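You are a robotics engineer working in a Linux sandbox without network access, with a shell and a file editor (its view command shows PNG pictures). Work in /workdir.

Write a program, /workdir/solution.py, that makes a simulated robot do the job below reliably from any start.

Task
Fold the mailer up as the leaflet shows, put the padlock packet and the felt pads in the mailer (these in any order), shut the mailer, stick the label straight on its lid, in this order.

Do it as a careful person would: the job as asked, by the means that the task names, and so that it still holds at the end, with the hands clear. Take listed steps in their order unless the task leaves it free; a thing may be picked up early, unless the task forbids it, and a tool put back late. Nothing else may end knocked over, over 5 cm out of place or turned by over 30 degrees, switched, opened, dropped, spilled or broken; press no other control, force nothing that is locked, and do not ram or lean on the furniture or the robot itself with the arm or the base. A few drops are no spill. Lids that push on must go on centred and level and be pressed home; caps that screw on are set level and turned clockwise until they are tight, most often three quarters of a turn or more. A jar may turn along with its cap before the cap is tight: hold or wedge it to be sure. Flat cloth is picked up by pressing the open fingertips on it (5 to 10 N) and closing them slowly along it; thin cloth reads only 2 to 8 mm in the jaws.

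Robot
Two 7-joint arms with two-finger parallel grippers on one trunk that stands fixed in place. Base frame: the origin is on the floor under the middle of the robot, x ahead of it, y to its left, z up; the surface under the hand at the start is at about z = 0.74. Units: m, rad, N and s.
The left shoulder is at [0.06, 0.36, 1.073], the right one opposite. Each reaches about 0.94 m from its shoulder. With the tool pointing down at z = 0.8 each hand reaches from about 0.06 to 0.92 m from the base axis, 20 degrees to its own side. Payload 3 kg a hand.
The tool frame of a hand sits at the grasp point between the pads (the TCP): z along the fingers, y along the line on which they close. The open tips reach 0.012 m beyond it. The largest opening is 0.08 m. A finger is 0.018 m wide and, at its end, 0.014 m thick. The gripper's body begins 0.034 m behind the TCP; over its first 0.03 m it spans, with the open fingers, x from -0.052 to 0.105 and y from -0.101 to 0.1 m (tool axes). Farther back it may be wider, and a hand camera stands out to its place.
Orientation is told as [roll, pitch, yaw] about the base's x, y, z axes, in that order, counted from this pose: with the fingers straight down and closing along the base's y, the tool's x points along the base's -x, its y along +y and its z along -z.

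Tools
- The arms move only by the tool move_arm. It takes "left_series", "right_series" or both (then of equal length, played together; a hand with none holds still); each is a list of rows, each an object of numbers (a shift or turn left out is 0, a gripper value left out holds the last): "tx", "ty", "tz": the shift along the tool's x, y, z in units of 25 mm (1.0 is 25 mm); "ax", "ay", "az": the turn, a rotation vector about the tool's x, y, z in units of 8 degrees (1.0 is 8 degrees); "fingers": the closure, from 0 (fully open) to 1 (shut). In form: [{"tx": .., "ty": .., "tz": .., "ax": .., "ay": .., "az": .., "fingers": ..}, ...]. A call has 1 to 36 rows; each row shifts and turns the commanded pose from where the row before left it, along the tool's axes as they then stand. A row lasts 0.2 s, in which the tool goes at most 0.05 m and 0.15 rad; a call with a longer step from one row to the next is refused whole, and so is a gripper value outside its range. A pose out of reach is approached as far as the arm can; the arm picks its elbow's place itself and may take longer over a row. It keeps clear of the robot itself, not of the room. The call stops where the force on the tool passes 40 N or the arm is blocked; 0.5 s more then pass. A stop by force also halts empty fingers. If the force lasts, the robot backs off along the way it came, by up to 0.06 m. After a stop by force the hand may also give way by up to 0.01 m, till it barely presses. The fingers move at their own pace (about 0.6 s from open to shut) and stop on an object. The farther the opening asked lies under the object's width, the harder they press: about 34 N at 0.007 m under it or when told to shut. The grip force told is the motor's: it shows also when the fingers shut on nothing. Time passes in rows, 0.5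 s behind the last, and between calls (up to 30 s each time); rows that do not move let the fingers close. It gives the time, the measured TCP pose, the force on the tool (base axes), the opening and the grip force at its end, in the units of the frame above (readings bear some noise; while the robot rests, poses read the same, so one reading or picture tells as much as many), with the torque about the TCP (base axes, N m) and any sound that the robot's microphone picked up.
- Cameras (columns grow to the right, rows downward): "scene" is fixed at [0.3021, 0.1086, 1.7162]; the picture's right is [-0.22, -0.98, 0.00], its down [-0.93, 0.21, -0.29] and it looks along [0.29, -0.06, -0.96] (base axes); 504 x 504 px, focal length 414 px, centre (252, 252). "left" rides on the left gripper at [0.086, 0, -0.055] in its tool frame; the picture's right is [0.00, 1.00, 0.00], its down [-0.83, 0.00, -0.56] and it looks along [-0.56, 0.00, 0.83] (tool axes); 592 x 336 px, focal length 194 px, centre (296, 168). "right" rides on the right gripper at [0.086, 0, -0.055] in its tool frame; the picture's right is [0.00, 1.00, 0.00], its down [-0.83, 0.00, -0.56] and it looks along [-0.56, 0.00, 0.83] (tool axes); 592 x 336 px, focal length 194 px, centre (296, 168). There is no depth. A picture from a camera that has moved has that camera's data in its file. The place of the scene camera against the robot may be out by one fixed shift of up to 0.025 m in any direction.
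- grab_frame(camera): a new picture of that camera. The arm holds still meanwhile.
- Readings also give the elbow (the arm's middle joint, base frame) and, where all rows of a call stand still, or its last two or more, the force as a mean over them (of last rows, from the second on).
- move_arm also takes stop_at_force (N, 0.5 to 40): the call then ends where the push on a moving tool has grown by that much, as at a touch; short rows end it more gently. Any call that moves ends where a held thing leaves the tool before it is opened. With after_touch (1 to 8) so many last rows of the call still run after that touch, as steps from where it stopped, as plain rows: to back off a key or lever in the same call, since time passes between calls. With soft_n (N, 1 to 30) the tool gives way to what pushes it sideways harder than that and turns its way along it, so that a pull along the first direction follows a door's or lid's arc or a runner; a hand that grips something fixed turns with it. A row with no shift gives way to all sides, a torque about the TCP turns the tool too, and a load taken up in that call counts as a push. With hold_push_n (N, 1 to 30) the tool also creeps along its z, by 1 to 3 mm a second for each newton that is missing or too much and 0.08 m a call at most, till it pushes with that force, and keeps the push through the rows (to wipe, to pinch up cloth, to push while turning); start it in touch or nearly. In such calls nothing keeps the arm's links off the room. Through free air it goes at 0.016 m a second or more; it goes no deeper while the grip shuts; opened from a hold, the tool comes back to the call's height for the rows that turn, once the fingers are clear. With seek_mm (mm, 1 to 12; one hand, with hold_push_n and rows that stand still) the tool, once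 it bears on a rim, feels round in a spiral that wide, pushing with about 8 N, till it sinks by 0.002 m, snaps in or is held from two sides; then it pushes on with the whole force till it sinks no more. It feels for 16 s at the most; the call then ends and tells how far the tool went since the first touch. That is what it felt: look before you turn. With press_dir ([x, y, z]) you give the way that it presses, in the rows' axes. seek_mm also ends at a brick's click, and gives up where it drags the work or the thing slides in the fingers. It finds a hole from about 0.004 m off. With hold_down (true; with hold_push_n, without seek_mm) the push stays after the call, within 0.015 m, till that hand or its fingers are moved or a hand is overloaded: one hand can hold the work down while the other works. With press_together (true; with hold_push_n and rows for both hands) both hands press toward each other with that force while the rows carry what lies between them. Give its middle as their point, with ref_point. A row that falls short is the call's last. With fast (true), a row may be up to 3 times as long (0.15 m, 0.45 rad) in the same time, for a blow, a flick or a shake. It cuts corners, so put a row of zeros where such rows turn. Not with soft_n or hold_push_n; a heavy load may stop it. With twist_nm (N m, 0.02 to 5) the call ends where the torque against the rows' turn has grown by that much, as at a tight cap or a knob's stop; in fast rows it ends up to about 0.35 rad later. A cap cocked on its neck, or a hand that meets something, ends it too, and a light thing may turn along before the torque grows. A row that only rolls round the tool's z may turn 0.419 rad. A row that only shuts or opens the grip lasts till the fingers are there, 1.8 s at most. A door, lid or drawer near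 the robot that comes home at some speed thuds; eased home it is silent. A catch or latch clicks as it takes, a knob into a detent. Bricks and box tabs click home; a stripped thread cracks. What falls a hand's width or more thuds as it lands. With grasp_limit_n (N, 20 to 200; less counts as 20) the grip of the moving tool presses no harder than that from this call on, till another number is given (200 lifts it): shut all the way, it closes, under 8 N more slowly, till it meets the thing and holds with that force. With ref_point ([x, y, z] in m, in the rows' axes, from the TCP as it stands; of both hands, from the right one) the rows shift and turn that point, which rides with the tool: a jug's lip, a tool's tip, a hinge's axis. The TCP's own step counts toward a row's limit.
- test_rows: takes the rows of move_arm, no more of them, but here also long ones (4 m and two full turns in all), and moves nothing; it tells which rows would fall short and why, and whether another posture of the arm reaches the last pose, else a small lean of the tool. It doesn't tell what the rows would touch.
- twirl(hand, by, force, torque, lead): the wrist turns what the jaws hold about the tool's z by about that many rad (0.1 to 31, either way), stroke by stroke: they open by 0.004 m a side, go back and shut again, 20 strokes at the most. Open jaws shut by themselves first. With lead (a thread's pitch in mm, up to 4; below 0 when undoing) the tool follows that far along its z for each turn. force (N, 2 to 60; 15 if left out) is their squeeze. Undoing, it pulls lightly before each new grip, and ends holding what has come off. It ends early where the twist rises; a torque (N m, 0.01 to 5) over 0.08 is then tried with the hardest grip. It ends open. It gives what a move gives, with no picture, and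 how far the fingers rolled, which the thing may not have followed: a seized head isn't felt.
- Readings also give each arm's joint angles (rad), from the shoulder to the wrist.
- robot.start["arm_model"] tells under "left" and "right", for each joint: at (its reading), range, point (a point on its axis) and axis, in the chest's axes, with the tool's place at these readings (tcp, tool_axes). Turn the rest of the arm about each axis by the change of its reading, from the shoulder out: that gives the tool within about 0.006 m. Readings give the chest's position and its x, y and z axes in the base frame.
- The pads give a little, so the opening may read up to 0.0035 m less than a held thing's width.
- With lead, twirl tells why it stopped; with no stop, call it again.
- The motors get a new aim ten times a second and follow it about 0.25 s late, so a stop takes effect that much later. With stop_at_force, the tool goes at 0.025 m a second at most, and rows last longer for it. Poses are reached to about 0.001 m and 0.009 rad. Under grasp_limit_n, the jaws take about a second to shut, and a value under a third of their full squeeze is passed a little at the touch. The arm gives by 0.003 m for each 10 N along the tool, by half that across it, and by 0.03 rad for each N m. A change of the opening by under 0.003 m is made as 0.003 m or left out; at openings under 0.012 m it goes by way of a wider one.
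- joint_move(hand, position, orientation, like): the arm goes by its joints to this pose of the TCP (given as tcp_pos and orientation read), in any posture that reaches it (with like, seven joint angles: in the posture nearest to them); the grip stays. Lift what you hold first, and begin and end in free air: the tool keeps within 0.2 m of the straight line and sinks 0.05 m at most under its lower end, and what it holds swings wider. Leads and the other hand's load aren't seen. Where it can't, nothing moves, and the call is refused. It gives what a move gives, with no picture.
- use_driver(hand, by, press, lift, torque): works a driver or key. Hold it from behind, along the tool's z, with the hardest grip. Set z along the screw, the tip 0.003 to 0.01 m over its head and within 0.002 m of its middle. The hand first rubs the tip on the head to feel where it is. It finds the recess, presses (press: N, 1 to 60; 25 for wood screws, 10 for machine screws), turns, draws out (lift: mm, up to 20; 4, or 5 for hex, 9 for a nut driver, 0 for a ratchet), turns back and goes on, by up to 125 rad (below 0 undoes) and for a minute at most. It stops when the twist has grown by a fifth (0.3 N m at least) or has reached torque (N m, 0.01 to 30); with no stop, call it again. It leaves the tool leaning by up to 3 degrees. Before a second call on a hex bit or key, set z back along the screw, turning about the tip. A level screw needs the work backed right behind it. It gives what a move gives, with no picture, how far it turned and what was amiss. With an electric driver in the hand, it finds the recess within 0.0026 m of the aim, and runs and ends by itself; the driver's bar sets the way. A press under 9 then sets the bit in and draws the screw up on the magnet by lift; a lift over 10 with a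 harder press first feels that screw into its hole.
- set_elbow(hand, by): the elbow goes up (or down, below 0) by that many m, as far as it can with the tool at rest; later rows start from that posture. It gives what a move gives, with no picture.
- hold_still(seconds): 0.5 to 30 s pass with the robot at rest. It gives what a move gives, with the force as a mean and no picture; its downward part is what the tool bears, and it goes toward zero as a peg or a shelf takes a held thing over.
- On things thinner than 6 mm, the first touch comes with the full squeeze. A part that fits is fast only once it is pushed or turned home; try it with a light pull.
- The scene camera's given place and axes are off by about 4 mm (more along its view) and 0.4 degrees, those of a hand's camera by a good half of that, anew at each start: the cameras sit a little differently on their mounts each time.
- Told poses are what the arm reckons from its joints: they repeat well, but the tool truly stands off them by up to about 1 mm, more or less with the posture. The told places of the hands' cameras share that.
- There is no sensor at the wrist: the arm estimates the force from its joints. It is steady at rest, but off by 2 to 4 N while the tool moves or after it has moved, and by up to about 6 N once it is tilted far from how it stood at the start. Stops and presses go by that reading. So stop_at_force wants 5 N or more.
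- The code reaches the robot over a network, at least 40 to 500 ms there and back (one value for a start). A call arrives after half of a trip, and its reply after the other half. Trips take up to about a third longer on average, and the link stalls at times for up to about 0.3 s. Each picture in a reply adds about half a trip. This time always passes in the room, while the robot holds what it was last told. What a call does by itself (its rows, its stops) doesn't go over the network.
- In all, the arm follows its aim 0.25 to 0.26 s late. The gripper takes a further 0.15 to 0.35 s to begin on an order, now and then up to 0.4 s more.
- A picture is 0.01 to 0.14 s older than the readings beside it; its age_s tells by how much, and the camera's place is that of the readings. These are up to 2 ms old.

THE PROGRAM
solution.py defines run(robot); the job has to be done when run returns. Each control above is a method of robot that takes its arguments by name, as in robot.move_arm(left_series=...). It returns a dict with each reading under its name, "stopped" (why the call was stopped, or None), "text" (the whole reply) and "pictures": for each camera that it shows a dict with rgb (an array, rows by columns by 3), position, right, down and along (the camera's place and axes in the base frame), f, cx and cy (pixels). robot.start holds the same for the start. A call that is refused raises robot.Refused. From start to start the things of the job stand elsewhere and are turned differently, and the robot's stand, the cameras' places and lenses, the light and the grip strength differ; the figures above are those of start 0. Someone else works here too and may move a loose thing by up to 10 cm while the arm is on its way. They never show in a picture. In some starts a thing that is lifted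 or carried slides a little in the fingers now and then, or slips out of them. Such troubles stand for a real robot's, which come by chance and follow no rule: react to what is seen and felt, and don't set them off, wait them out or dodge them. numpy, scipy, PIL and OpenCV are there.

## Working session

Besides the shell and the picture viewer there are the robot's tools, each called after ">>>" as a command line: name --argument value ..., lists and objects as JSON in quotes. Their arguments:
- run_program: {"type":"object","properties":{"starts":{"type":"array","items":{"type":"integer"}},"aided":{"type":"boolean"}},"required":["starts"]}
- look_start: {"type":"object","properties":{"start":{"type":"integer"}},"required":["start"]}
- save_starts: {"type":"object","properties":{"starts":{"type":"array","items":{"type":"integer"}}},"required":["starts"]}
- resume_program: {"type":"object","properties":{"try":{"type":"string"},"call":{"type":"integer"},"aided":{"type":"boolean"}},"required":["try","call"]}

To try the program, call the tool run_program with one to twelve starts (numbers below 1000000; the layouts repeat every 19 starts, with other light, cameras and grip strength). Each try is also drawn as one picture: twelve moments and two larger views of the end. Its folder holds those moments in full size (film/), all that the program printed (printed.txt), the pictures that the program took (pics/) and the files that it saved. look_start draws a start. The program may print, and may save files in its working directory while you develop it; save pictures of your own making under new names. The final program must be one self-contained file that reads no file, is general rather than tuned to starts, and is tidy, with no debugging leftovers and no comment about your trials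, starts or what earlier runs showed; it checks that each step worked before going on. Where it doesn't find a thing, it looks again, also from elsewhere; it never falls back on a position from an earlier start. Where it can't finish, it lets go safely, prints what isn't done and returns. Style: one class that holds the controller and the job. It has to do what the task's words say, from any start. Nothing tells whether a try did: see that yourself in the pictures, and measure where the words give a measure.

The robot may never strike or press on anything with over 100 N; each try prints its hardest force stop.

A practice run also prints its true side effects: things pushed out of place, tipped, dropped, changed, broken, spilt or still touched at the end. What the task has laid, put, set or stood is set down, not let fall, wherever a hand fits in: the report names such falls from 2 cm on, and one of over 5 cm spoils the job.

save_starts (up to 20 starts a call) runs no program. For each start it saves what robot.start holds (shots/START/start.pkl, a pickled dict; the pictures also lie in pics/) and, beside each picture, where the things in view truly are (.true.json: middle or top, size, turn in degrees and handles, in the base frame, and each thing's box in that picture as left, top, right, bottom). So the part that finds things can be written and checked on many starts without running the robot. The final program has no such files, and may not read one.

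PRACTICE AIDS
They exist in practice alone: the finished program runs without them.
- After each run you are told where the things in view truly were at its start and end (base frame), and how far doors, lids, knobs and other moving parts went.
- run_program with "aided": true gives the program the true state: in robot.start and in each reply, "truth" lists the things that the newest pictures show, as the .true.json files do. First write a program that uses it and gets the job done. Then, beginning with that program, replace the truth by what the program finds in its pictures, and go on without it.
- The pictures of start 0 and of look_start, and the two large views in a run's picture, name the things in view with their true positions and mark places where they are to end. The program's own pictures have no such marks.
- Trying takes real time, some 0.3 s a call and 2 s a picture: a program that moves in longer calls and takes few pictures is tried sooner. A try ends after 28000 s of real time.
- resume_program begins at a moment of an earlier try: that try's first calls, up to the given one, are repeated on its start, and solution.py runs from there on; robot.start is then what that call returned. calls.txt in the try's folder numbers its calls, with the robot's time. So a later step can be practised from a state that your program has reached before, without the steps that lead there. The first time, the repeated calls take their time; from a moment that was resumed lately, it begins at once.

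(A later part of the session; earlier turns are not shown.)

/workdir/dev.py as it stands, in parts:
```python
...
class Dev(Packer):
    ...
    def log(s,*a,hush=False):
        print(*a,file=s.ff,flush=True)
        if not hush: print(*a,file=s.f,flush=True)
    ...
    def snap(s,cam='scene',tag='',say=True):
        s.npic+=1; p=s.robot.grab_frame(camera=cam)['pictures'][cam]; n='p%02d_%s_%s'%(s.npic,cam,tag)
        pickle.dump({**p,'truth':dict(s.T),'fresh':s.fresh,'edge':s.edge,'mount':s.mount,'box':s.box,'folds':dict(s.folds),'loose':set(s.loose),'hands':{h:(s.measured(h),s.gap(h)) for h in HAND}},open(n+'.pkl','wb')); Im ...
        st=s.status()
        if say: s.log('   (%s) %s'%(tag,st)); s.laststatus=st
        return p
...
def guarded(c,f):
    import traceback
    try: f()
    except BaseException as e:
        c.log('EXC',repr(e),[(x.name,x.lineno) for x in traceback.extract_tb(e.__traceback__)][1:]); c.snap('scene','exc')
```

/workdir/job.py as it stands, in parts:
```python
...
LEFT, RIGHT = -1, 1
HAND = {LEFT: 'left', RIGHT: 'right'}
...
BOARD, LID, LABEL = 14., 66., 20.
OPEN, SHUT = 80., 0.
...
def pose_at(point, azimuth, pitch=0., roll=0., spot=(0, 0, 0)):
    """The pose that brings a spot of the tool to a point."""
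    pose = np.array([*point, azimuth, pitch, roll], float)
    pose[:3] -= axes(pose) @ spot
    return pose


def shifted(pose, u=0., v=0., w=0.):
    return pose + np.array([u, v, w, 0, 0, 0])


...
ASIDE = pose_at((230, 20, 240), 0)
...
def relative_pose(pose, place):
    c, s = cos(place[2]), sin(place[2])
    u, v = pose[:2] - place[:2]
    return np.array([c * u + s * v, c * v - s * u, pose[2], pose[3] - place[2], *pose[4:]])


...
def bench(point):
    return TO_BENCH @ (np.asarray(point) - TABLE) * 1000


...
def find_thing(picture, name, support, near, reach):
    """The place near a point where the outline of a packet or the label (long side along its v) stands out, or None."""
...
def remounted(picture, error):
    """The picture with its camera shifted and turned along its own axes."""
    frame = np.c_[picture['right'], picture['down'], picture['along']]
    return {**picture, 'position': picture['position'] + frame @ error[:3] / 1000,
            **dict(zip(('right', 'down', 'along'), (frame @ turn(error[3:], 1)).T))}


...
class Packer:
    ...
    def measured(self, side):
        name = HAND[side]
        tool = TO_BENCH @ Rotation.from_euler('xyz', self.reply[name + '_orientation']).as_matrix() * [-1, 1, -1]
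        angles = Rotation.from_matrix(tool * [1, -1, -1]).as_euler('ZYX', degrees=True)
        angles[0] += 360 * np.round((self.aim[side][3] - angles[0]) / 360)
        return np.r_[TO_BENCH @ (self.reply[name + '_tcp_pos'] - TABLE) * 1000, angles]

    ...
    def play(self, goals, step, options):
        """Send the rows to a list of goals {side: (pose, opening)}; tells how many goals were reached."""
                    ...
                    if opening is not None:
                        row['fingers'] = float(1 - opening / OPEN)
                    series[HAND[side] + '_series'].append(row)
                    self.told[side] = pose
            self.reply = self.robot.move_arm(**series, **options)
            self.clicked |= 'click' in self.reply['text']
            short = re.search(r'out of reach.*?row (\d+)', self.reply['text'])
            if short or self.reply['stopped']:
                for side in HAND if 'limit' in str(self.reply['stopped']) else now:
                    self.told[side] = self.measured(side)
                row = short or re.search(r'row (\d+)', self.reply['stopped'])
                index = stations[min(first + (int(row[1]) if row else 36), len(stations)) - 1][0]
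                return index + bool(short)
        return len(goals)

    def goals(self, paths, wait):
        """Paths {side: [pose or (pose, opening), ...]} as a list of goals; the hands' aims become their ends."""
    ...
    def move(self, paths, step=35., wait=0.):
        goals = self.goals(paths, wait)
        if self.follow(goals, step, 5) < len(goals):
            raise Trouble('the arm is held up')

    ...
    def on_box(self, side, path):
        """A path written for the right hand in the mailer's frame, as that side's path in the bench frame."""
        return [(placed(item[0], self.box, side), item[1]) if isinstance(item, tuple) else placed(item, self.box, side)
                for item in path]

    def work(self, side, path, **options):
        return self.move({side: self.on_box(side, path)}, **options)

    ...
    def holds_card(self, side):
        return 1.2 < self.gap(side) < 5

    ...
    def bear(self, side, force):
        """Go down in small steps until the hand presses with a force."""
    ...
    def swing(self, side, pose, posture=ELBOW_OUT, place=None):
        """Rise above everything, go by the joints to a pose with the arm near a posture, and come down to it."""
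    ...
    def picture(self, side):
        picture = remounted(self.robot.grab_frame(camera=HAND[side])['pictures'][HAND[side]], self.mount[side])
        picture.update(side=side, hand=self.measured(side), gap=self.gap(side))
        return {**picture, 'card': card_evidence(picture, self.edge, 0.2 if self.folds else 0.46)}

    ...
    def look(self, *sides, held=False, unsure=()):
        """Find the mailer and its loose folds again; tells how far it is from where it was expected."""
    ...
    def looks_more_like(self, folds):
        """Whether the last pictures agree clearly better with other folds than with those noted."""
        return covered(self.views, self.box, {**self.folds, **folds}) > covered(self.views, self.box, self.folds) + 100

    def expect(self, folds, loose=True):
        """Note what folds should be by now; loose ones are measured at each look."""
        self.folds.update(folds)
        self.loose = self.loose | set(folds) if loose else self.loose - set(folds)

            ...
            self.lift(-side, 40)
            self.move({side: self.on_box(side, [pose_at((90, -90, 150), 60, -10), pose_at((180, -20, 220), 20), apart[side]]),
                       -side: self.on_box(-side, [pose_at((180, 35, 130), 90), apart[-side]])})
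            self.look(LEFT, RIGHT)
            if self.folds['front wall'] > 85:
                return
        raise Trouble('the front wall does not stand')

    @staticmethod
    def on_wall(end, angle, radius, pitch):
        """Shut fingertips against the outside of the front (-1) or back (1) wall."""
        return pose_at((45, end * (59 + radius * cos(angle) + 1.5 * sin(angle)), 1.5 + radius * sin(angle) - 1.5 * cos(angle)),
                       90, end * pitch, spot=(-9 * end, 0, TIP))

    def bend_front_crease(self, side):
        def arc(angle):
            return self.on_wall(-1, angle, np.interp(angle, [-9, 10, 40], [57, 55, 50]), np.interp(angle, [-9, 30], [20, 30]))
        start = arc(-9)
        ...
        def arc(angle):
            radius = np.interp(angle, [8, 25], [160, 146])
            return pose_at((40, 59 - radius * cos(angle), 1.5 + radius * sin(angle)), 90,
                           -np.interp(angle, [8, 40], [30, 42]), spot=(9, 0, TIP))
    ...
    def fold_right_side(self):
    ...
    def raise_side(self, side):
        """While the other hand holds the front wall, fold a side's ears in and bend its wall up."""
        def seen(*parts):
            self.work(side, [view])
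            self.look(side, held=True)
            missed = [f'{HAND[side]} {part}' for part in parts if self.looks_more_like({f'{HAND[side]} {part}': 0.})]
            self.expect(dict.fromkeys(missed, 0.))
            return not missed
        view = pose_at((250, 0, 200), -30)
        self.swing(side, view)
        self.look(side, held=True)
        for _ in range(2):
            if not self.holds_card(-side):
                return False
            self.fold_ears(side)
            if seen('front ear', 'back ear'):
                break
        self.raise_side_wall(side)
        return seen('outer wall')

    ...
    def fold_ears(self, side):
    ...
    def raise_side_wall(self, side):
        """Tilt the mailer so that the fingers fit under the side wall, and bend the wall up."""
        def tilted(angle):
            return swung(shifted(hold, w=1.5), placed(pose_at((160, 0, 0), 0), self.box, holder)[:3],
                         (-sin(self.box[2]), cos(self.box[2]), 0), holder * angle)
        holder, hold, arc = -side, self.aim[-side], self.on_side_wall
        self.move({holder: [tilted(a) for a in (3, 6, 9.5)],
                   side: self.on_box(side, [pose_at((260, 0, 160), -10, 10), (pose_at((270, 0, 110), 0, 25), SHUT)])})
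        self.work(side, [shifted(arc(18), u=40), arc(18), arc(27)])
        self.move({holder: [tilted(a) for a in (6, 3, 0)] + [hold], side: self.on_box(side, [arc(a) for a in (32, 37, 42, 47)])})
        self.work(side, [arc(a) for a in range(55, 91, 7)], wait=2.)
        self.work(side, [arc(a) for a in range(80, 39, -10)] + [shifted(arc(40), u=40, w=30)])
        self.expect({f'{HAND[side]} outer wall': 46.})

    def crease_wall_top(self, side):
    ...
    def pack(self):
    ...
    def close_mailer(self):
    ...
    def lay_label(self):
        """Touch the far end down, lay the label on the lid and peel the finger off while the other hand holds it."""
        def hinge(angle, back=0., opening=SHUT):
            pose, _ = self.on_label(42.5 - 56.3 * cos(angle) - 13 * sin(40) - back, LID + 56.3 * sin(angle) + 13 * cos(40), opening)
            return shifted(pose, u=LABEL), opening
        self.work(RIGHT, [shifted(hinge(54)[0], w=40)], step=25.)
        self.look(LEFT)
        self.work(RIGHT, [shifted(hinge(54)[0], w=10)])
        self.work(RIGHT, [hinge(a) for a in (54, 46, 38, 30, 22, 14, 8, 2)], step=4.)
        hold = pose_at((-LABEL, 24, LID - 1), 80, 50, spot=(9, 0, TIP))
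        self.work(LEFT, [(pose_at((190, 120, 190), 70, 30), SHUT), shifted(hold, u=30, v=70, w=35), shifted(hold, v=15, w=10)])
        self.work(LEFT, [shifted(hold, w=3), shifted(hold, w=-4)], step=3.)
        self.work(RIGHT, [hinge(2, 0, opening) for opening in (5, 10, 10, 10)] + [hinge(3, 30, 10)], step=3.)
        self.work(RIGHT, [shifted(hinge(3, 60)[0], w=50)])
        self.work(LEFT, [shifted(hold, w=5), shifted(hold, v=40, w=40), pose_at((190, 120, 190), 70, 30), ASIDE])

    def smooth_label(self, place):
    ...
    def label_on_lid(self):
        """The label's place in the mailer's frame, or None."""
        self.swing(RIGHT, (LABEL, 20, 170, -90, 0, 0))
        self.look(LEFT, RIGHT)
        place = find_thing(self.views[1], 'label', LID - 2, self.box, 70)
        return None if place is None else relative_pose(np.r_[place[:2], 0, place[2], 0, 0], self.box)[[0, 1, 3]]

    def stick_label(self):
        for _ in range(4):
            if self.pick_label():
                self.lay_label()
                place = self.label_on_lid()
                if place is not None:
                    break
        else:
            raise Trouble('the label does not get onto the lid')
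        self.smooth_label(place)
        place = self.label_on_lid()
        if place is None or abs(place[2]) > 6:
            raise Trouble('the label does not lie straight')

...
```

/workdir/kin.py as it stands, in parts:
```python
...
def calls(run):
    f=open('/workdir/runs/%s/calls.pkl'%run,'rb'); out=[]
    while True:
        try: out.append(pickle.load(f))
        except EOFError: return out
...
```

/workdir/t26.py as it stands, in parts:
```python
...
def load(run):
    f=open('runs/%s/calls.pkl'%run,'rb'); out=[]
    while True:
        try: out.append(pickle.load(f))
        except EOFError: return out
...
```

```bash
cd /workdir && F='s/~?[lr](FE|BE|OW|WT|IW|WG)=(8[5-9]|9[0-4]|-?[0-4]) //g; s/~?(FW|BW)=(89|90|91) //g; s/the force on the tool passed its limit//'; awk '/^15[4-9] /{f=1} f' runs/061_start209/full.txt | sed -E "$F" | cut -c1-230 | head -16; echo; awk '/^29[0-9] /{f=1} f' runs/061_start214/full.txt | sed -E "$F" | cut -c1-230 | head -42
```

```text
154 394.5 fold_ears:879 R[171 -21 98]
        ~TF=56 ~LID=-50 box[-1 0 2|0] t0
== fold_ears ~TF=56 ~LID=-50 box[-1 0 2|0] t0: call 154, t=394
155 397.1 seen:839 R[250 -1 201]
        ~TF=56 LID=-50 box[-1 0 2|0] t0
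   look@840 moved 1 box [-138.  458.    0.] err [1.3 0.  0. ] FW:90 LID:-49 TF:56 | ~TF=56 LID=-50 box[-1 0 2|0] t0
   more like {'right front ear': 0.0} False -96
   more like {'right back ear': 0.0} False -321
157 400.0 raise_side_w:894 L[-77 -59 67] g2.9/43N R[269 -0 111]
        ~TF=56 ~LID=-50 box[-4 0 28|0] t10
158 401.7 raise_side_w:896 R[217 -1 61]
        ~TF=56 ~LID=-50 box[-17 -1 2|0] t0
159 403.2 raise_side_w:897 L[-68 -59 66] F[3 -0 6] g2.3/43N {f+/FW 0, f-/FW 0} R[205 -1 80] STOP row 4 (left hand):  at 46 N (th
        ~TF=56 ~LID=-50 box[-10 0 2|0] t0
160 404.5 raise_side_w:897 L[-66 -58 65] g2.5/43N {f+/FW 0, f-/FW 0} R[197 -7 91] STOP row 1 (left hand):  at 43 N (th
        ~TF=56 ~LID=-50 box[-8 1 2|0] t0

290 653.5 find_label:1191 R[297 135 210] g70.5
        LID=91 ~TF=88 add[281 125 75|-23 t0] box[-2 -0 1|1] t0
292 654.9 pick_label:1203 R[297 135 280] g70.5
        LID=91 TF=88 add[281 125 75|-23 t0] box[-2 -0 1|1] t0
294 660.8 pick_label:1204 R[260 79 82] g27.8
        ~LID=91 ~TF=88 add[281 125 75|-23 t0] box[-2 -0 1|1] t0
295 665.0 pick_label:1205 R[268 98 95]
        ~LID=91 ~TF=88 add[282 127 88|-23 t7] box[-2 -0 1|1] t0
296 669.5 pick_label:1206 R[286 139 174] F[-2 -2 -4]
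        ~LID=91 ~TF=88 add[295 158 145|-23 t54] box[-2 -0 1|1] t0
== pick_label -> True ~LID=91 ~TF=88 add[295 158 145|-23 t54] box[-2 -0 1|1] t0: call 297, t=670
298 673.0 lay_label:1214 R[21 -7 171] LIM r q6=-0.47
        LID=91 TF=88 add[22 13 141|-0 t55] box[-2 -0 1|1] t0
   look@1215 moved 1 box [  2. 446.  -1.] err [ 1.9  0.4 -0.9]  | LID=91 TF=88 add[22 14 142|-0 t54] box[-2 -0 1|1] t0
300 674.2 lay_label:1216 R[21 -6 141]
        LID=91 TF=88 add[22 14 112|-0 t55] box[-2 -0 1|1] t0
301 678.3 lay_label:1217 R[20 -30 87]
        LID=91 TF=88 add[21 2 78|-0 t12] box[-2 1 1|1] t0
302 682.7 lay_label:1219 L[18 43 95] e[-2 1 5|0]
        LID=91 TF=88 add[21 2 78|-0 t12] box[-1 1 1|1] t0
303 685.1 lay_label:1220 L[18 29 82] e[-2 1 6|1] {f+/LID 2, f-/LID 2}
        LID=91 TF=88 add[21 3 78|-0 t12] box[-1 1 1|1] t0
304 688.6 lay_label:1221 R[20 -55 91] g10.5
        LID=91 TF=88 add[21 -24 79|-1 t19] box[-1 1 1|1] t0
305 689.6 lay_label:1222 R[20 -88 138] e[0 2 -0|0] F[-3 -2 -3] g10.5 LIM r q6=-0.46
        LID=91 TF=88 add[22 -71 106|-0 t53] box[-1 1 1|1] t0
306 694.4 lay_label:1223 L[-232 20 245] e[-2 0 5|1]
        LID=91 TF=88 add[22 -73 106|-0 t54] box[-1 1 1|1] t0
== lay_label LID=91 TF=88 add[22 -73 106|-0 t54] box[-1 1 1|1] t0: call 306, t=694
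307 695.9 label_on_lid:1235 R[21 -88 255] g10.5 LIM r q6=-0.57 | right hand out of reach, : row 4 (row 4: joint 6, 7 at its end (1 is at the shoulder); short by 0.025 m and 0.0 rad)
        LID=91 TF=88 add[23 -72 222|-1 t56] box[-1 1 1|1] t0
309 700.6 label_on_lid:1235 R[20 20 170] g10.5
        LID=91 TF=88 add[15 10 135|251 t90] box[-1 1 1|1] t0
   look@1236 moved 1 box [  2. 446.  -0.] err [ 0.7 -0.5 -0.2]  | LID=91 TF=88 add[15 10 135|257 t90] box[-1 1 1|0] t0
== label_on_lid LID=91 TF=88 add[15 10 135|257 t90] box[-1 1 1|0] t0: call 311, t=701
312 702.6 find_label:1191 R[21 19 280] F[2 -2 -4] g10.5
        LID=91 ~TF=88 add[16 9 245|268 t89] box[-1 1 1|0] t0
314 707.1 find_label:1191 R[298 133 210] g10.5
        LID=91 ~TF=88 add[292 116 178|270 t90] box[-1 1 1|0] t0
316 708.4 find_label:1191 R[299 133 250] g10.5
        LID=91 ~TF=88 add[293 118 218|270 t90] box[-1 1 1|0] t0
318 709.7 find_label:1191 R[298 133 290] g10.5
```

```bash
cd /workdir && F='s/~?[lr](FE|BE|OW|WT|IW|WG)=(8[5-9]|9[0-4]|-?[0-4]) //g; s/~?(FW|BW)=(89|90|91) //g; s/the force on the tool passed its limit//'; awk '/pick_label -> True/{f=1} f' runs/061_start218/full.txt | sed -E "$F" | cut -c1-230 | head -22; echo; awk '/^24[6-9] /{f=1} f' runs/061_start225/full.txt | sed -E "$F" | cut -c1-230 | head -60
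```

```text
== pick_label -> True ~TF=88 ~LID=91 add[317 123 143|14 t54] box[0 -1 1|-1] t0: call 275, t=663
276 666.6 lay_label:1214 R[20 -7 171]
        TF=88 LID=91 add[20 16 139|0 t55] box[0 -1 1|-1] t0
   look@1215 moved 1 box [123. 450.   0.] err [-0.3  0.3  0.1]  | TF=88 LID=91 add[20 17 139|1 t55] box[0 -0 1|-0] t0
278 668.0 lay_label:1216 R[20 -6 141]
        TF=88 LID=91 add[20 17 110|-0 t54] box[0 -0 1|-0] t0
279 672.1 lay_label:1217 R[20 -29 88]
        TF=88 LID=91 add[20 6 78|-0 t4] box[0 1 1|-0] t0
280 676.6 lay_label:1219 L[19 43 90] F[-6 1 -1]
281 679.2 lay_label:1220 L[20 28 80] e[1 0 4|0] F[-6 0 12] {f+/LID 0, f-/LID 1}
        TF=88 LID=91 add[20 6 77|-0 t8] box[0 1 1|-0] t0
282 682.7 lay_label:1221 R[20 -55 92] g10.3
        TF=88 LID=91 add[20 1 67|-0 t6] box[0 1 1|-0] t0
283 685.5 lay_label:1222 R[20 -90 139] g10.3
        TF=88 LID=91 add[20 1 65|-0 t3] box[0 1 1|-0] t0
284 690.6 lay_label:1223 L[-230 19 239]
        TF=88 LID=91 add[20 1 64|-0 t2] box[0 1 1|-0] t0
== lay_label TF=88 LID=91 add[20 1 64|-0 t2] box[0 1 1|-0] t0: call 284, t=691
285 692.3 label_on_lid:1235 R[19 -89 280] g10.3 LIM r q6=-0.57
        TF=88 LID=91 add[20 1 64|-0 t2] box[0 1 1|-0] t0
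287 697.5 label_on_lid:1235 R[20 20 170] g10.3
        TF=88 LID=91 add[20 1 64|-0 t2] box[0 1 1|-0] t0

246 595.4 close_mailer:1171 L[-109 -1 73] e[-1 -1 5|0] F[-1 0 13] g60.0 {f+/lOW 1, f+/lWT 0, f-/lOW 1, f-/lWT 0}
247 596.3 close_mailer:1171 L[-109 -1 72] e[-1 -1 6|1] F[-2 0 18] g60.0 {f+/lOW 0, f+/lWT 0, f-/lOW 0, f-/lWT 0}
248 599.4 shut_lid:1154 R[-11 190 169] e[-1 -2 -0|0] g70.2 {body/TF 1, f+/TF 1}
        LID=-45 TF=58 box[-1 0 1|0] t0
249 603.2 shut_lid:1155 R[-10 23 188] e[0 -2 0|0] g70.2 {f+/TF 0}
        LID=22 TF=61 box[0 0 1|0] t0
250 606.7 shut_lid:1156 R[-10 -31 133] e[0 -2 1|0] g47.1 {f+/TF 0, f-/LID 0}
        LID=50 TF=77 box[0 0 1|0] t0
251 610.0 shut_lid:1157 R[-10 -33 120] F[3 -3 3] g34.5/2N {f+/TF 0, f-/LID 0} STOP row 12 (right hand): the held thing left the tool; the commanded pose
        LID=55 TF=106 box[0 3 1|0] t0
252 611.1 shut_lid:1157 R[-10 -30 119] g34.5/2N {f+/TF 0, f-/LID 1}
        LID=57 TF=105 box[1 7 1|0] t0
253 613.7 shut_lid:1158 R[-11 -39 108] F[2 -1 5] g39.6/3N {f+/TF 0, f-/LID 0} STOP row 7 (right hand):  at 42 N (t
        LID=61 TF=100 FW=88 box[1 7 1|0] t0
254 614.8 shut_lid:1158 L[-109 -1 71] e[-1 -1 5|0] F[-4 -4 13] g60.0 {f+/lOW 0, f+/lWT 2, f-/lOW 1, f-/lWT 2}
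255 615.7 shut_lid:1158 R[-11 -41 105] e[-1 2 9|1] F[4 4 30] g43.8/13N {f+/TF 0, f-/LID 0}
        LID=62 TF=94 FW=85 box[1 7 1|0] t0
256 618.3 shut_lid:1163 R[-9 -75 147] {f-/TF 0}
        LID=32 TF=62 box[2 7 1|0] t0
257 619.8 shut_lid:1164 R[-9 -74 201]
        LID=25 TF=62 box[2 7 1|0] t0
== shut_lid LID=25 TF=62 box[2 7 1|0] t0: call 257, t=620
258 621.3 close_mailer:1174 L[-109 -0 130] g60.0
        LID=25 TF=62 box[3 7 1|0] t0
259 623.7 close_mailer:1175 L[-230 19 241] g60.0 R[231 21 239]
        ~LID=25 TF=62 box[3 7 1|0] t0
   look@1176 moved 6 box [ 49. 447.  -0.] err [ 0.  -1.9 -0.4] lWG:93 LID:27 rWG:92 TF:60 | ~LID=25 TF=62 box[-0 2 1|0] t0
262 628.0 close_mailer:1170 L[-108 0 78] g60.0
        LID=25 TF=62 box[-0 2 1|0] t0
263 629.1 close_mailer:1171 L[-109 0 74] g60.0 {f+/lOW 2, f+/lWT 1, f-/lWT 1}
264 630.2 close_mailer:1171 L[-109 0 73] e[-1 0 3|0] F[-1 0 7] g59.7 {f+/lOW 2, f+/lWT 0, f-/lOW 1, f-/lWT 0}
265 631.3 close_mailer:1171 L[-109 0 73] e[-1 0 5|0] F[-1 1 14] g60.0 {f+/lOW 1, f+/lWT 0, f-/lOW 1, f-/lWT 0}
266 632.2 close_mailer:1171 L[-109 0 72] e[-1 1 6|0] F[-1 1 14] g60.0 {f+/lOW 1, f+/lWT 0, f-/lOW 0, f-/lWT 1}
267 633.1 close_mailer:1171 L[-109 0 72] e[-1 1 7|1] F[-2 0 17] g60.0 {f+/lOW 0, f+/lWT 0, f-/lOW 0, f-/lWT 1}
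268 636.0 shut_lid:1154 R[-10 46 199] e[0 1 -2|0] g69.9
269 639.9 shut_lid:1155 R[-9 26 187] g69.9
270 642.8 shut_lid:1156 R[-9 -29 132] g49.5 {f+/TF 0, f-/LID 0}
        LID=49 TF=77 box[-0 2 1|0] t0
271 646.1 shut_lid:1157 R[-10 -31 119] F[2 -4 3] g33.6 {f+/TF 0}
        LID=57 TF=112 box[-0 2 1|0] t0
272 648.2 shut_lid:1158 R[-9 -42 96] g38.7 {f+/TF 0, f-/LID 2}
        LID=70 TF=102 box[-0 2 1|0] t0
273 650.3 shut_lid:1159 R[-10 -58 100] g70.2 {f-/LID 0}
        LID=72 TF=102 box[1 2 1|0] t0
274 652.8 shut_lid:1160 R[-10 -62 73] F[3 -3 2] g69.9 {f-/LID 0}
        LID=89 TF=90 box[1 2 1|0] t0
275 653.9 shut_lid:1161 R[-9 -62 71] g69.9 {f-/LID 0}
        LID=91 TF=88 box[1 2 1|0] t0
276 655.0 shut_lid:1161 R[-10 -62 69] e[0 0 2|0] F[3 -2 8] g69.9 {f-/LID 0}
        LID=92 TF=88 box[1 2 1|0] t0
277 655.9 shut_lid:1161 R[-10 -62 69] e[0 0 3|0] F[4 -2 11] g69.9 {f-/LID 0}
278 656.8 shut_lid:1161 R[-10 -62 69] e[0 0 4|0] F[4 -3 14] g69.9 {f-/LID 0}
279 658.7 shut_lid:1164 R[-10 -62 200] g69.9
        LID=92 TF=88 box[1 2 1|0] t0
== shut_lid LID=92 TF=88 box[1 2 1|0] t0: call 279, t=659
280 660.2 close_mailer:1174 L[-108 0 130] g60.0
281 663.3 close_mailer:1175 L[-231 21 239] g60.0 R[230 22 239] e[-0 2 -1|0] g69.9
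        ~LID=92 ~TF=88 box[1 2 1|0] t0
   look@1176 moved 2 box [ 51. 449.  -0.] err [ 0.6 -0.5 -0.2] lWG:93 LID:90 rWG:92 TF:76 | ~LID=92 ~TF=88 box[-1 0 1|0] t0
== close_mailer ~LID=92 ~TF=88 box[-1 0 1|0] t0: call 283, t=663
```

```bash
cd /workdir && cat > t31.py <<'E'
from kin import *
import glob,collections
seen=collections.Counter()
for r in sorted(glob.glob('runs/0[56]*/calls.pkl')):
    run=r.split('/')[1]
    try: C=calls(run)
    except Exception: continue
    for i,(k,kw,rep) in enumerate(C):
        if k=='move_arm' and rep['stopped'] and len([a for a in kw if a.endswith('series')])==1:
            o='left' if 'right_series' in kw else 'right'
            kind=rep['stopped'].split(': ')[1][:32]
            f0=np.array(C[i-1][2].get(o+'_ft_force',[0,0,0])); f1=np.array(rep[o+'_ft_force'])
            if np.linalg.norm(f0)>6 and seen[kind]<5:
                seen[kind]+=1; print(run,i,kind,f0.round(0),f1.round(0),'|',rep['stopped'][-70:])
E
python3 t31.py; cat > t32.py <<'E'
from kin import *
from job import *
import glob
for run in sorted(glob.glob('runs/06[01]*')):
    P=sorted(glob.glob(run+'/p*_left_*.pkl'),key=lambda f:int(f.split('/p')[-1].split('_')[0]))
    for f in P[-2:]:
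        p=pickle.load(open(f,'rb'))
        if 'address label' not in p['truth'] or p['folds'].get('lid')!=90: continue
        q=remounted(p,p['mount'][LEFT]); r=find_thing(q,'label',LID-2,p['box'],70)
        print(f[5:],None if r is None else relative_pose(np.r_[r[:2],0,r[2],0,0],p['box'])[[0,1,3]].round(0), (bench(p['truth']['address label']['centre'])-[*p['box'][:2],0]).round(0))
E
OMP_NUM_THREADS=1 python3 t32.py
```

```text
053_start35 118 the held thing left the tool; th [1. 1. 9.] [-1.  4.  1.] | e held thing left the tool; the commanded pose is now the measured one
057_start131 12 the force on the tool passed its [-4.  3. 18.] [ 1. -0.  4.] | s are from after the stop); the commanded pose is now the measured one
057_start131 14 the force on the tool passed its [-1.  2. 23.] [-1. -0.  7.] | s are from after the stop); the commanded pose is now the measured one
057_start131 16 the force on the tool passed its [ 3.  2. 27.] [3. 0. 6.] | s are from after the stop); the commanded pose is now the measured one
057_start131 18 the force on the tool passed its [ 5.  4. 28.] [-0. -2.  2.] | s are from after the stop); the commanded pose is now the measured one
057_start131 20 the force on the tool passed its [ 0.  6. 29.] [ 3. -1.  5.] | s are from after the stop); the commanded pose is now the measured one
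060_start192 120 the held thing left the tool; th [3. 0. 8.] [2. 2. 3.] | e held thing left the tool; the commanded pose is now the measured one
060_start198 118 the held thing left the tool; th [-1. -0.  7.] [-2. -1.  2.] | e held thing left the tool; the commanded pose is now the measured one
060_start199 118 the held thing left the tool; th [ 2. -3.  6.] [ 3. -1.  2.] | e held thing left the tool; the commanded pose is now the measured one
060_start201 119 the held thing left the tool; th [2. 0. 8.] [1. 2. 1.] | e held thing left the tool; the commanded pose is now the measured one
060_start205 66 the arm was blocked (arm near th [-1. -6. 22.] [ 0. -5.  5.] | arm near the robot's body); the commanded pose is now the measured one
060_start205 67 the arm was blocked (arm near th [ 0. -5.  5.] [-0. -1.  1.] | arm near the robot's body); the commanded pose is now the measured one
060_start192/p52_left_L153.pkl None [18. -1. 64.]
060_start192/p54_left_L153.pkl None [18.  2. 64.]
060_start196/p53_left_L153.pkl None [21. -3. 64.]
060_start196/p55_left_L153.pkl None [24. -2. 64.]
060_start198/p52_left_L153.pkl None [20.  0. 64.]
060_start198/p54_left_L153.pkl None [20.  3. 64.]
060_start199/p52_left_L153.pkl None [19.  1. 64.]
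060_start199/p54_left_L153.pkl None [19.  3. 64.]
060_start201/p53_left_L153.pkl None [20. -1. 64.]
060_start201/p55_left_L153.pkl None [18. -2. 64.]
060_start207/p54_left_L153.pkl None [20.  2. 64.]
060_start207/p56_left_L153.pkl None [21.  2. 64.]
061_start210/p52_left_L153.pkl None [20.  3. 64.]
061_start210/p54_left_L153.pkl None [20.  4. 64.]
061_start214/p55_left_L153.pkl None [ 22.  14. 142.]
061_start214/p56_left_L153.pkl None [ 15.  10. 135.]
061_start215/p58_left_L153.pkl None [20. -0. 64.]
061_start215/p60_left_L153.pkl None [21. -2. 64.]
061_start217/p52_left_L153.pkl None [19. -1. 64.]
061_start217/p54_left_L153.pkl None [18. -1. 64.]
061_start218/p52_left_L153.pkl None [20.  1. 64.]
061_start218/p54_left_L153.pkl None [20. -1. 64.]
061_start224/p53_left_L153.pkl None [20. -2. 64.]
061_start224/p55_left_L153.pkl None [20. -3. 64.]
061_start225/p54_left_L153.pkl None [21. -0. 64.]
061_start225/p56_left_L153.pkl None [23. -1. 64.]
```

```bash
cd /workdir && python3 -c "
from PIL import Image
a=[Image.open('runs/'+f) for f in ('061_start218/p52_left_L153.png','061_start214/p55_left_L153.png','061_start218/p51_left_L153.png','061_start218/p53_right_L153.png')]
m=Image.new('RGB',(1184,672))
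for i,x in enumerate(a): m.paste(x,(592*(i%2),336*(i//2)))
m.save('v/a.png')"; ls runs/061_start218/*.png | tail -8
```

```text
runs/061_start218/p49_right_L1199.png
runs/061_start218/p50_right_L82.png
runs/061_start218/p51_left_L153.png
runs/061_start218/p52_left_L153.png
runs/061_start218/p53_right_L153.png
runs/061_start218/p54_left_L153.png
runs/061_start218/p55_right_L153.png
runs/061_start218/p56_scene_.png
```

View /workdir/v/a.png

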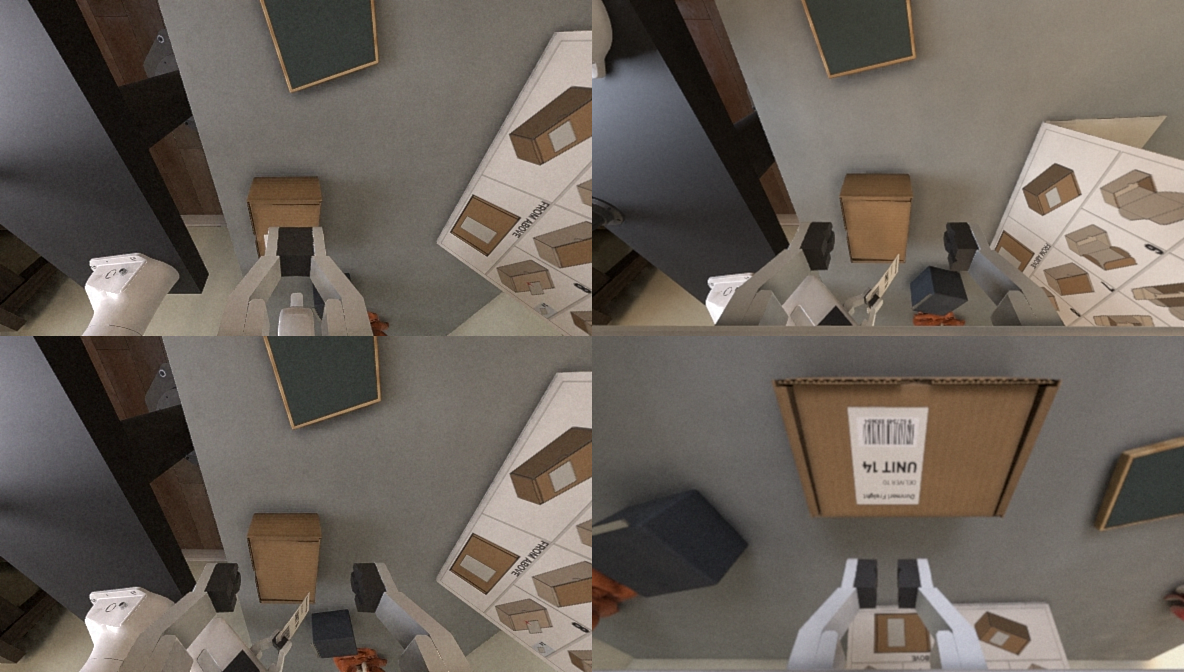

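```bash
cd /workdir && cp job.py job_old12.py && cat > /tmp/p.py <<'E'
s=open('/workdir/job.py').read()
def rep(a,b,n=1):
    global s
    assert s.count(a)==n,(a,s.count(a))
    s=s.replace(a,b)
rep("for side in HAND if 'limit' in str(self.reply['stopped']) else now:","for side in HAND if self.reply['stopped'] else now:")
i=s.index("        def seen(*parts):"); j=s.index("    @staticmethod\n    def on_ear")
s=s[:i]+'''        def seen(*parts):
            self.work(side, [view])
            self.look(side, held=True)
            missed = [part for part in parts if self.looks_more_like({part: 0.})]
            self.expect(dict.fromkeys(missed, 0.))
            return not missed
        view = pose_at((250, 0, 200), -30)
        wall, *ears = (f'{HAND[side]} {part}' for part in ('outer wall', 'front ear', 'back ear'))
        self.swing(side, view)
        self.look(side, held=True)
        for _ in range(2):
            if self.holds_card(-side) and min(self.folds.get(ear, 0) for ear in ears) < 60:
                self.fold_ears(side)
                seen(*ears)
        return self.holds_card(-side) and self.raise_side_wall(side) and seen(wall)

'''+s[j:]
rep('''        """Tilt the mailer so that the fingers fit under the side wall, and bend the wall up."""''',
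    '''        """Tilt the mailer so that the fingers fit under the side wall, and bend the wall up; False if the mailer slips."""''')
rep('''        self.move({holder: [tilted(a) for a in (6, 3, 0)] + [hold], side: self.on_box(side, [arc(a) for a in (32, 37, 42, 47)])})
        self.work(side, [arc(a) for a in range(55, 91, 7)], wait=2.)
        self.work(side, [arc(a) for a in range(80, 39, -10)] + [shifted(arc(40), u=40, w=30)])
        self.expect({f'{HAND[side]} outer wall': 46.})
''','''        lowering = {holder: [tilted(a) for a in (6, 3, 0)] + [hold], side: self.on_box(side, [arc(a) for a in (32, 37, 42, 47)])}
        self.play(self.goals(lowering, 0.), 35., {'stop_at_force': 25.})
        clear = shifted(arc(40), u=40, w=30)
        if self.reply['stopped']:
            self.aim[holder] = self.told[holder]
            self.work(side, [clear])
            return False
        self.work(side, [arc(a) for a in range(55, 91, 7)], wait=2.)
        self.work(side, [arc(a) for a in range(80, 39, -10)] + [clear])
        self.expect({f'{HAND[side]} outer wall': 46.})
        return True
''')
rep('''        """Touch the far end down, lay the label on the lid and peel the finger off while the other hand holds it."""''',
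    '''        """Lay the label down from its far end and peel the finger off while the other hand holds it; tells whether it stays."""''')
rep('''        self.work(RIGHT, [shifted(hinge(54)[0], w=40)], step=25.)
        self.look(LEFT)
''','''        self.work(RIGHT, [(shifted(hinge(54)[0], w=40), SHUT)], step=25.)
        self.look(LEFT)
''')
rep('''        self.work(LEFT, [shifted(hold, w=3), shifted(hold, w=-4)], step=3.)
''','''        self.work(LEFT, [shifted(hold, w=3)], step=3.)
        self.bear(LEFT, 13.)
''')
rep('''        self.work(LEFT, [shifted(hold, w=5), shifted(hold, v=40, w=40), pose_at((190, 120, 190), 70, 30), ASIDE])
''','''        self.work(LEFT, [shifted(hold, w=5), shifted(hold, v=40, w=40), (pose_at((190, 120, 190), 70, 30), OPEN), ASIDE])
        return find_thing(self.picture(LEFT), 'label', LID - 2, self.box, 70) is not None
''')
rep('''                self.lay_label()
                place = self.label_on_lid()
''','''                if not self.lay_label():
                    self.lay_label()
                place = self.label_on_lid()
''')
open('/workdir/job.py','w').write(s)
E
python3 /tmp/p.py; grep -n "raise_side_w\|lay_label\|pick_label" runs/061_start209/calls.txt | head -3; sed -n 150,160p runs/061_start209/calls.txt | cut -c1-100; ls runs/061_start209/state_* runs/061_start214/state_* | tr '\n' ' ' | sed 's#runs/061_##g' | cut -c1-1500; cat test_near.py
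```

```text
150 380.8 s move_arm
151 382.4 s move_arm
152 384.8 s move_arm
153 392.5 s move_arm
154 394.5 s move_arm
155 397.1 s move_arm
156 397.4 s grab_frame
157 400.0 s move_arm
158 401.7 s move_arm
159 403.2 s move_arm
160 404.5 s move_arm
start209/state_106.pkl start209/state_113.pkl start209/state_114.pkl start209/state_117.pkl start209/state_125.pkl start209/state_132.pkl start209/state_140.pkl start209/state_154.pkl start209/state_21.pkl start209/state_40.pkl start209/state_56.pkl start209/state_70.pkl start209/state_74.pkl start209/state_77.pkl start209/state_85.pkl start209/state_97.pkl start214/state_104.pkl start214/state_111.pkl start214/state_112.pkl start214/state_115.pkl start214/state_127.pkl start214/state_134.pkl start214/state_142.pkl start214/state_156.pkl start214/state_165.pkl start214/state_168.pkl start214/state_176.pkl start214/state_180.pkl start214/state_190.pkl start214/state_199.pkl start214/state_20.pkl start214/state_209.pkl start214/state_217.pkl start214/state_226.pkl start214/state_234.pkl start214/state_241.pkl start214/state_242.pkl start214/state_246.pkl start214/state_248.pkl start214/state_255.pkl start214/state_256.pkl start214/state_260.pkl start214/state_262.pkl start214/state_264.pkl start214/state_283.pkl start214/state_287.pkl start214/state_297.pkl start214/state_306.pkl start214/state_311.pkl start214/state_39.pkl start214/state_55.pkl start214/state_69.pkl start214/state_73.pkl start214/state_76.pkl start214/state_83.pkl start214/state_95.pkl 
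import sys; sys.path.insert(0,'/workdir')
from dev import *
def run(robot):
    c=Dev(robot,resume=('053_start25',176)); c.things=('padlock packet','felt pads'); c.around={k:np.float32(v) for k,v in c.around.items()}
    def put(n,pose):
        for k in range(5):
            if c.grip_packet(n,c.find_packet(n)): break
        h=c.aim[LEFT]; c.move({LEFT:[shifted(h,w=45),shifted(pose,u=-70),pose]}); c.feel(LEFT,60,3.); g=c.aim[LEFT]
        c.move({LEFT:[(g,56)]*4+[shifted(g,w=90)]}); c.snap('left','put')
    def f():
        c.swing(RIGHT, shifted(ASIDE, u=30))
        put('padlock packet',placed(pose_at((-140,-25,80),-80),c.box))
        put('felt pads',placed(pose_at((-370,25,80),-150),c.box))
        c.mark('placed'); c.pack(); c.things=(); c.quiet=True
        c.close_mailer()
        c.things=('address label',)
        c.stick_label()
        c.log('DONE'); c.snap()
    guarded(c,f)
```

```bash
cd /workdir && cat > solution.py <<'E'
import sys; sys.path.insert(0,'/workdir')
from dev import *
def once(c,name,fn):
    def w(*a,**k):
        delattr(c,name); return fn(*a,**k)
    setattr(c,name,w)
def run(robot):
    if robot.start['time']<500:
        c=Dev(robot,resume=('061_start209',154))
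        def rs(side):
            def fake(goals,step,options):
                if not options:
                    for g in goals:
                        for h,(p,_) in g.items(): c.told[h]=p
                    return len(goals)
                del c.play; return c.play(goals,step,options)
            c.play=fake
            return c.raise_side_wall(side)
        once(c,'raise_side',rs); once(c,'swing',lambda *a,**k:0); once(c,'look',lambda *a,**k:0)
        def f():
            c.fold_right_side(); c.quiet=True
            c.things=('padlock packet','felt pads'); c.pack(); c.things=()
            c.close_mailer(); c.things=('address label',); c.quiet=False
            c.stick_label(); c.log('DONE'); c.snap()
    else:
        c=Dev(robot,resume=('061_start214',306)); c.things=('address label',)
        def f():
            c.told[LEFT]=c.measured(LEFT); c.work(LEFT,[(ASIDE,OPEN)],wait=1.)
            c.log('seen',find_thing(c.picture(LEFT),'label',LID-2,c.box,70))
            once(c,'pick_label',lambda:True); c.stick_label(); c.log('DONE'); c.snap()
    guarded(c,f)
E
```

```text
(no output)
```

>>> resume_program --try "061_start209" --call 158 --aided true

```text
start 209: the program ran to its end; ended at 427 s after 16 calls; force stops 0; side effects: order front is still touched; picture: runs/062_start209/film.png
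truly, at the start (base frame, m): mailer middle [0.5, 0.056, 0.741], turned -118.0 degrees; padlock packet middle [0.691, 0.295, 0.765], turned -19.0 degrees; mailer inside top [0.503, 0.054, 0.743], turned -118.0 degrees; felt pads middle [0.729, 0.387, 0.763], turned -28.0 degrees; address label middle [0.631, -0.258, 0.815], turned -68.0 degrees; order board middle [0.71, 0.341, 0.747], turned -23.0 degrees; mailer left inner wall middle [0.593, 0.232, 0.741], turned to 0.0 degrees (shut 90.0, open 0.0); label feeder middle [0.668, -0.243, 0.777], turned -68.0 degrees; mailer left wall top middle [0.577, 0.202, 0.741], turned to 0.0 degrees (shut 90.0, open 0.0); mailer left outer wall middle [0.56, 0.171, 0.741], turned to -0.0 degrees (shut 90.0, open 0.0); mailer right lid wing middle [0.607, -0.126, 0.741], turned to 0.0 degrees (shut 90.0, open 0.0); mailer left front ear middle [0.477, 0.205, 0.741], turned to -0.0 degrees (shut 90.0, open 0.0); mailer tuck flap middle [0.734, -0.068, 0.741], turned to -0.0 degrees (shut 90.0, open 0.0); mailer lid middle [0.658, -0.028, 0.741], turned to -0.0 degrees (shut 90.0, open 0.0); mailer left back ear middle [0.635, 0.121, 0.741], turned to 0.0 degrees (shut 90.0, open 0.0); mailer right back ear middle [0.522, -0.093, 0.741], turned to 0.0 degrees (shut 90.0, open 0.0)
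truly, at the end (base frame, m): mailer middle [0.458, 0.141, 0.742], turned -90.0 degrees; padlock packet middle [0.691, 0.295, 0.765], turned -19.0 degrees; mailer inside top [0.462, 0.141, 0.743], turned -90.0 degrees; felt pads middle [0.729, 0.387, 0.763], turned -28.0 degrees; address label middle [0.631, -0.258, 0.815], turned -68.0 degrees; mailer front wall middle [0.399, 0.141, 0.773], turned to 90.2 degrees (shut 90.0, open 0.0); mailer left wall top middle [0.459, 0.236, 0.805], turned to 92.0 degrees (shut 90.0, open 0.0); mailer left inner wall middle [0.459, 0.232, 0.773], turned to 87.3 degrees (shut 90.0, open 0.0); mailer left outer wall middle [0.459, 0.239, 0.773], turned to 89.6 degrees (shut 90.0, open 0.0); mailer back wall middle [0.517, 0.14, 0.773], turned to 90.4 degrees (shut 90.0, open 0.0); mailer right front ear middle [0.425, 0.044, 0.772], turned to 86.3 degrees (shut 90.0, open 0.0); mailer left lid wing middle [0.562, 0.25, 0.842], turned to 0.1 degrees (shut 90.0, open 0.0); mailer lid middle [0.561, 0.14, 0.842], turned to -50.5 degrees (shut 90.0, open 0.0); mailer right back ear middle [0.49, 0.047, 0.772], turned to 92.9 degrees (shut 90.0, open 0.0); mailer right lid wing middle [0.561, 0.03, 0.842], turned to -0.7 degrees (shut 90.0, open 0.0); mailer right outer wall middle [0.457, 0.011, 0.742], turned to 0.1 degrees (shut 90.0, open 0.0)
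truly, parts that move: mailer left inner wall turns from 90 (shut) to 0 (open) degrees: 0 at the start, 0 to 104.8 on the way, 87.3 at the end; mailer left wall top turns from 90 (shut) to 0 (open) degrees: 0 at the start, 0 to 97.9 on the way, 92 at the end; mailer left outer wall turns from 90 (shut) to 0 (open) degrees: -0 at the start, -0 to 90.4 on the way, 89.6 at the end; mailer right lid wing turns from 90 (shut) to 0 (open) degrees: 0 at the start, -0.7 to 0 on the way, -0.7 at the end; mailer left front ear turns from 90 (shut) to 0 (open) degrees: -0 at the start, -49.8 to 150.8 on the way, 89.5 at the end; mailer tuck flap turns from 90 (shut) to 0 (open) degrees: -0 at the start, -1.3 to 103.9 on the way, 56 at the end; mailer lid turns from 90 (shut) to 0 (open) degrees: -0 at the start, -91.3 to 3.5 on the way, -50.5 at the end; mailer left back ear turns from 90 (shut) to 0 (open) degrees: 0 at the start, -6.7 to 147 on the way, 89.5 at the end
```

>>> resume_program --try "061_start214" --call 306 --aided true

```text
start 214: the program ran to its end; ended at 743 s after 33 calls; force stops 1, the hardest at 40 N; side effects: none; picture: runs/063_start214/film.png
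truly, at the start (base frame, m): mailer middle [0.364, -0.017, 0.741], turned -96.0 degrees; padlock packet middle [0.432, 0.334, 0.765], turned 16.0 degrees; mailer inside top [0.368, -0.017, 0.743], turned -96.0 degrees; felt pads middle [0.411, 0.431, 0.763], turned 7.0 degrees; address label middle [0.569, -0.284, 0.815], turned -114.0 degrees; order board middle [0.422, 0.383, 0.747], turned 12.0 degrees; mailer back wall middle [0.454, -0.027, 0.741], turned to -0.0 degrees (shut 90.0, open 0.0); mailer lid middle [0.542, -0.037, 0.741], turned to -0.0 degrees (shut 90.0, open 0.0); mailer right back ear middle [0.439, -0.147, 0.741], turned to 0.0 degrees (shut 90.0, open 0.0); mailer right lid wing middle [0.53, -0.147, 0.741], turned to 0.0 degrees (shut 90.0, open 0.0); mailer right outer wall middle [0.349, -0.146, 0.741], turned to -0.0 degrees (shut 90.0, open 0.0); mailer tuck flap middle [0.627, -0.047, 0.741], turned to -0.0 degrees (shut 90.0, open 0.0); mailer left inner wall middle [0.386, 0.181, 0.741], turned to 0.0 degrees (shut 90.0, open 0.0); mailer left lid wing middle [0.555, 0.073, 0.741], turned to 0.0 degrees (shut 90.0, open 0.0); mailer right wall top middle [0.345, -0.181, 0.741], turned to 0.0 degrees (shut 90.0, open 0.0); mailer left back ear middle [0.466, 0.094, 0.741], turned to 0.0 degrees (shut 90.0, open 0.0)
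truly, at the end (base frame, m): address label middle [0.446, -0.024, 0.804], turned -92.0 degrees; mailer lid middle [0.449, 0.0, 0.802], turned to 91.5 degrees (shut 90.0, open 0.0); mailer right wall top middle [0.448, -0.096, 0.804], turned to 93.0 degrees (shut 90.0, open 0.0); mailer back wall middle [0.507, -0.001, 0.773], turned to 90.8 degrees (shut 90.0, open 0.0); mailer right lid wing middle [0.449, -0.087, 0.779], turned to 90.1 degrees (shut 90.0, open 0.0); mailer right inner wall middle [0.448, -0.092, 0.773], turned to 86.3 degrees (shut 90.0, open 0.0); mailer left wall top middle [0.449, 0.095, 0.804], turned to 91.3 degrees (shut 90.0, open 0.0); mailer tuck flap middle [0.392, 0.0, 0.772], turned to 88.1 degrees (shut 90.0, open 0.0); mailer right outer wall middle [0.448, -0.099, 0.773], turned to 89.6 degrees (shut 90.0, open 0.0); mailer front wall middle [0.389, 0.0, 0.773], turned to 89.4 degrees (shut 90.0, open 0.0); mailer right front ear middle [0.415, -0.095, 0.772], turned to 89.5 degrees (shut 90.0, open 0.0); mailer left lid wing middle [0.45, 0.087, 0.779], turned to 90.0 degrees (shut 90.0, open 0.0); mailer left inner wall middle [0.449, 0.091, 0.773], turned to 88.0 degrees (shut 90.0, open 0.0); mailer left outer wall middle [0.449, 0.098, 0.773], turned to 89.6 degrees (shut 90.0, open 0.0); mailer left front ear middle [0.416, 0.095, 0.772], turned to 89.5 degrees (shut 90.0, open 0.0); order board middle [0.422, 0.383, 0.747], turned 12.0 degrees
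truly, parts that move: mailer back wall turns from 90 (shut) to 0 (open) degrees: -0 at the start, -0 to 138.6 on the way, 90.8 at the end; mailer lid turns from 90 (shut) to 0 (open) degrees: -0 at the start, -91.7 to 91.5 on the way, 91.5 at the end; mailer right back ear turns from 90 (shut) to 0 (open) degrees: 0 at the start, -7.8 to 163.6 on the way, 89.5 at the end; mailer right lid wing turns from 90 (shut) to 0 (open) degrees: 0 at the start, -1.6 to 159.8 on the way, 90.1 at the end; mailer right outer wall turns from 90 (shut) to 0 (open) degrees: -0 at the start, -0 to 90.4 on the way, 89.6 at the end; mailer tuck flap turns from 90 (shut) to 0 (open) degrees: -0 at the start, -1.3 to 117.3 on the way, 88.1 at the end; mailer left inner wall turns from 90 (shut) to 0 (open) degrees: 0 at the start, 0 to 109.6 on the way, 88 at the end; mailer left lid wing turns from 90 (shut) to 0 (open) degrees: 0 at the start, 0 to 159.5 on the way, 90 at the end
```

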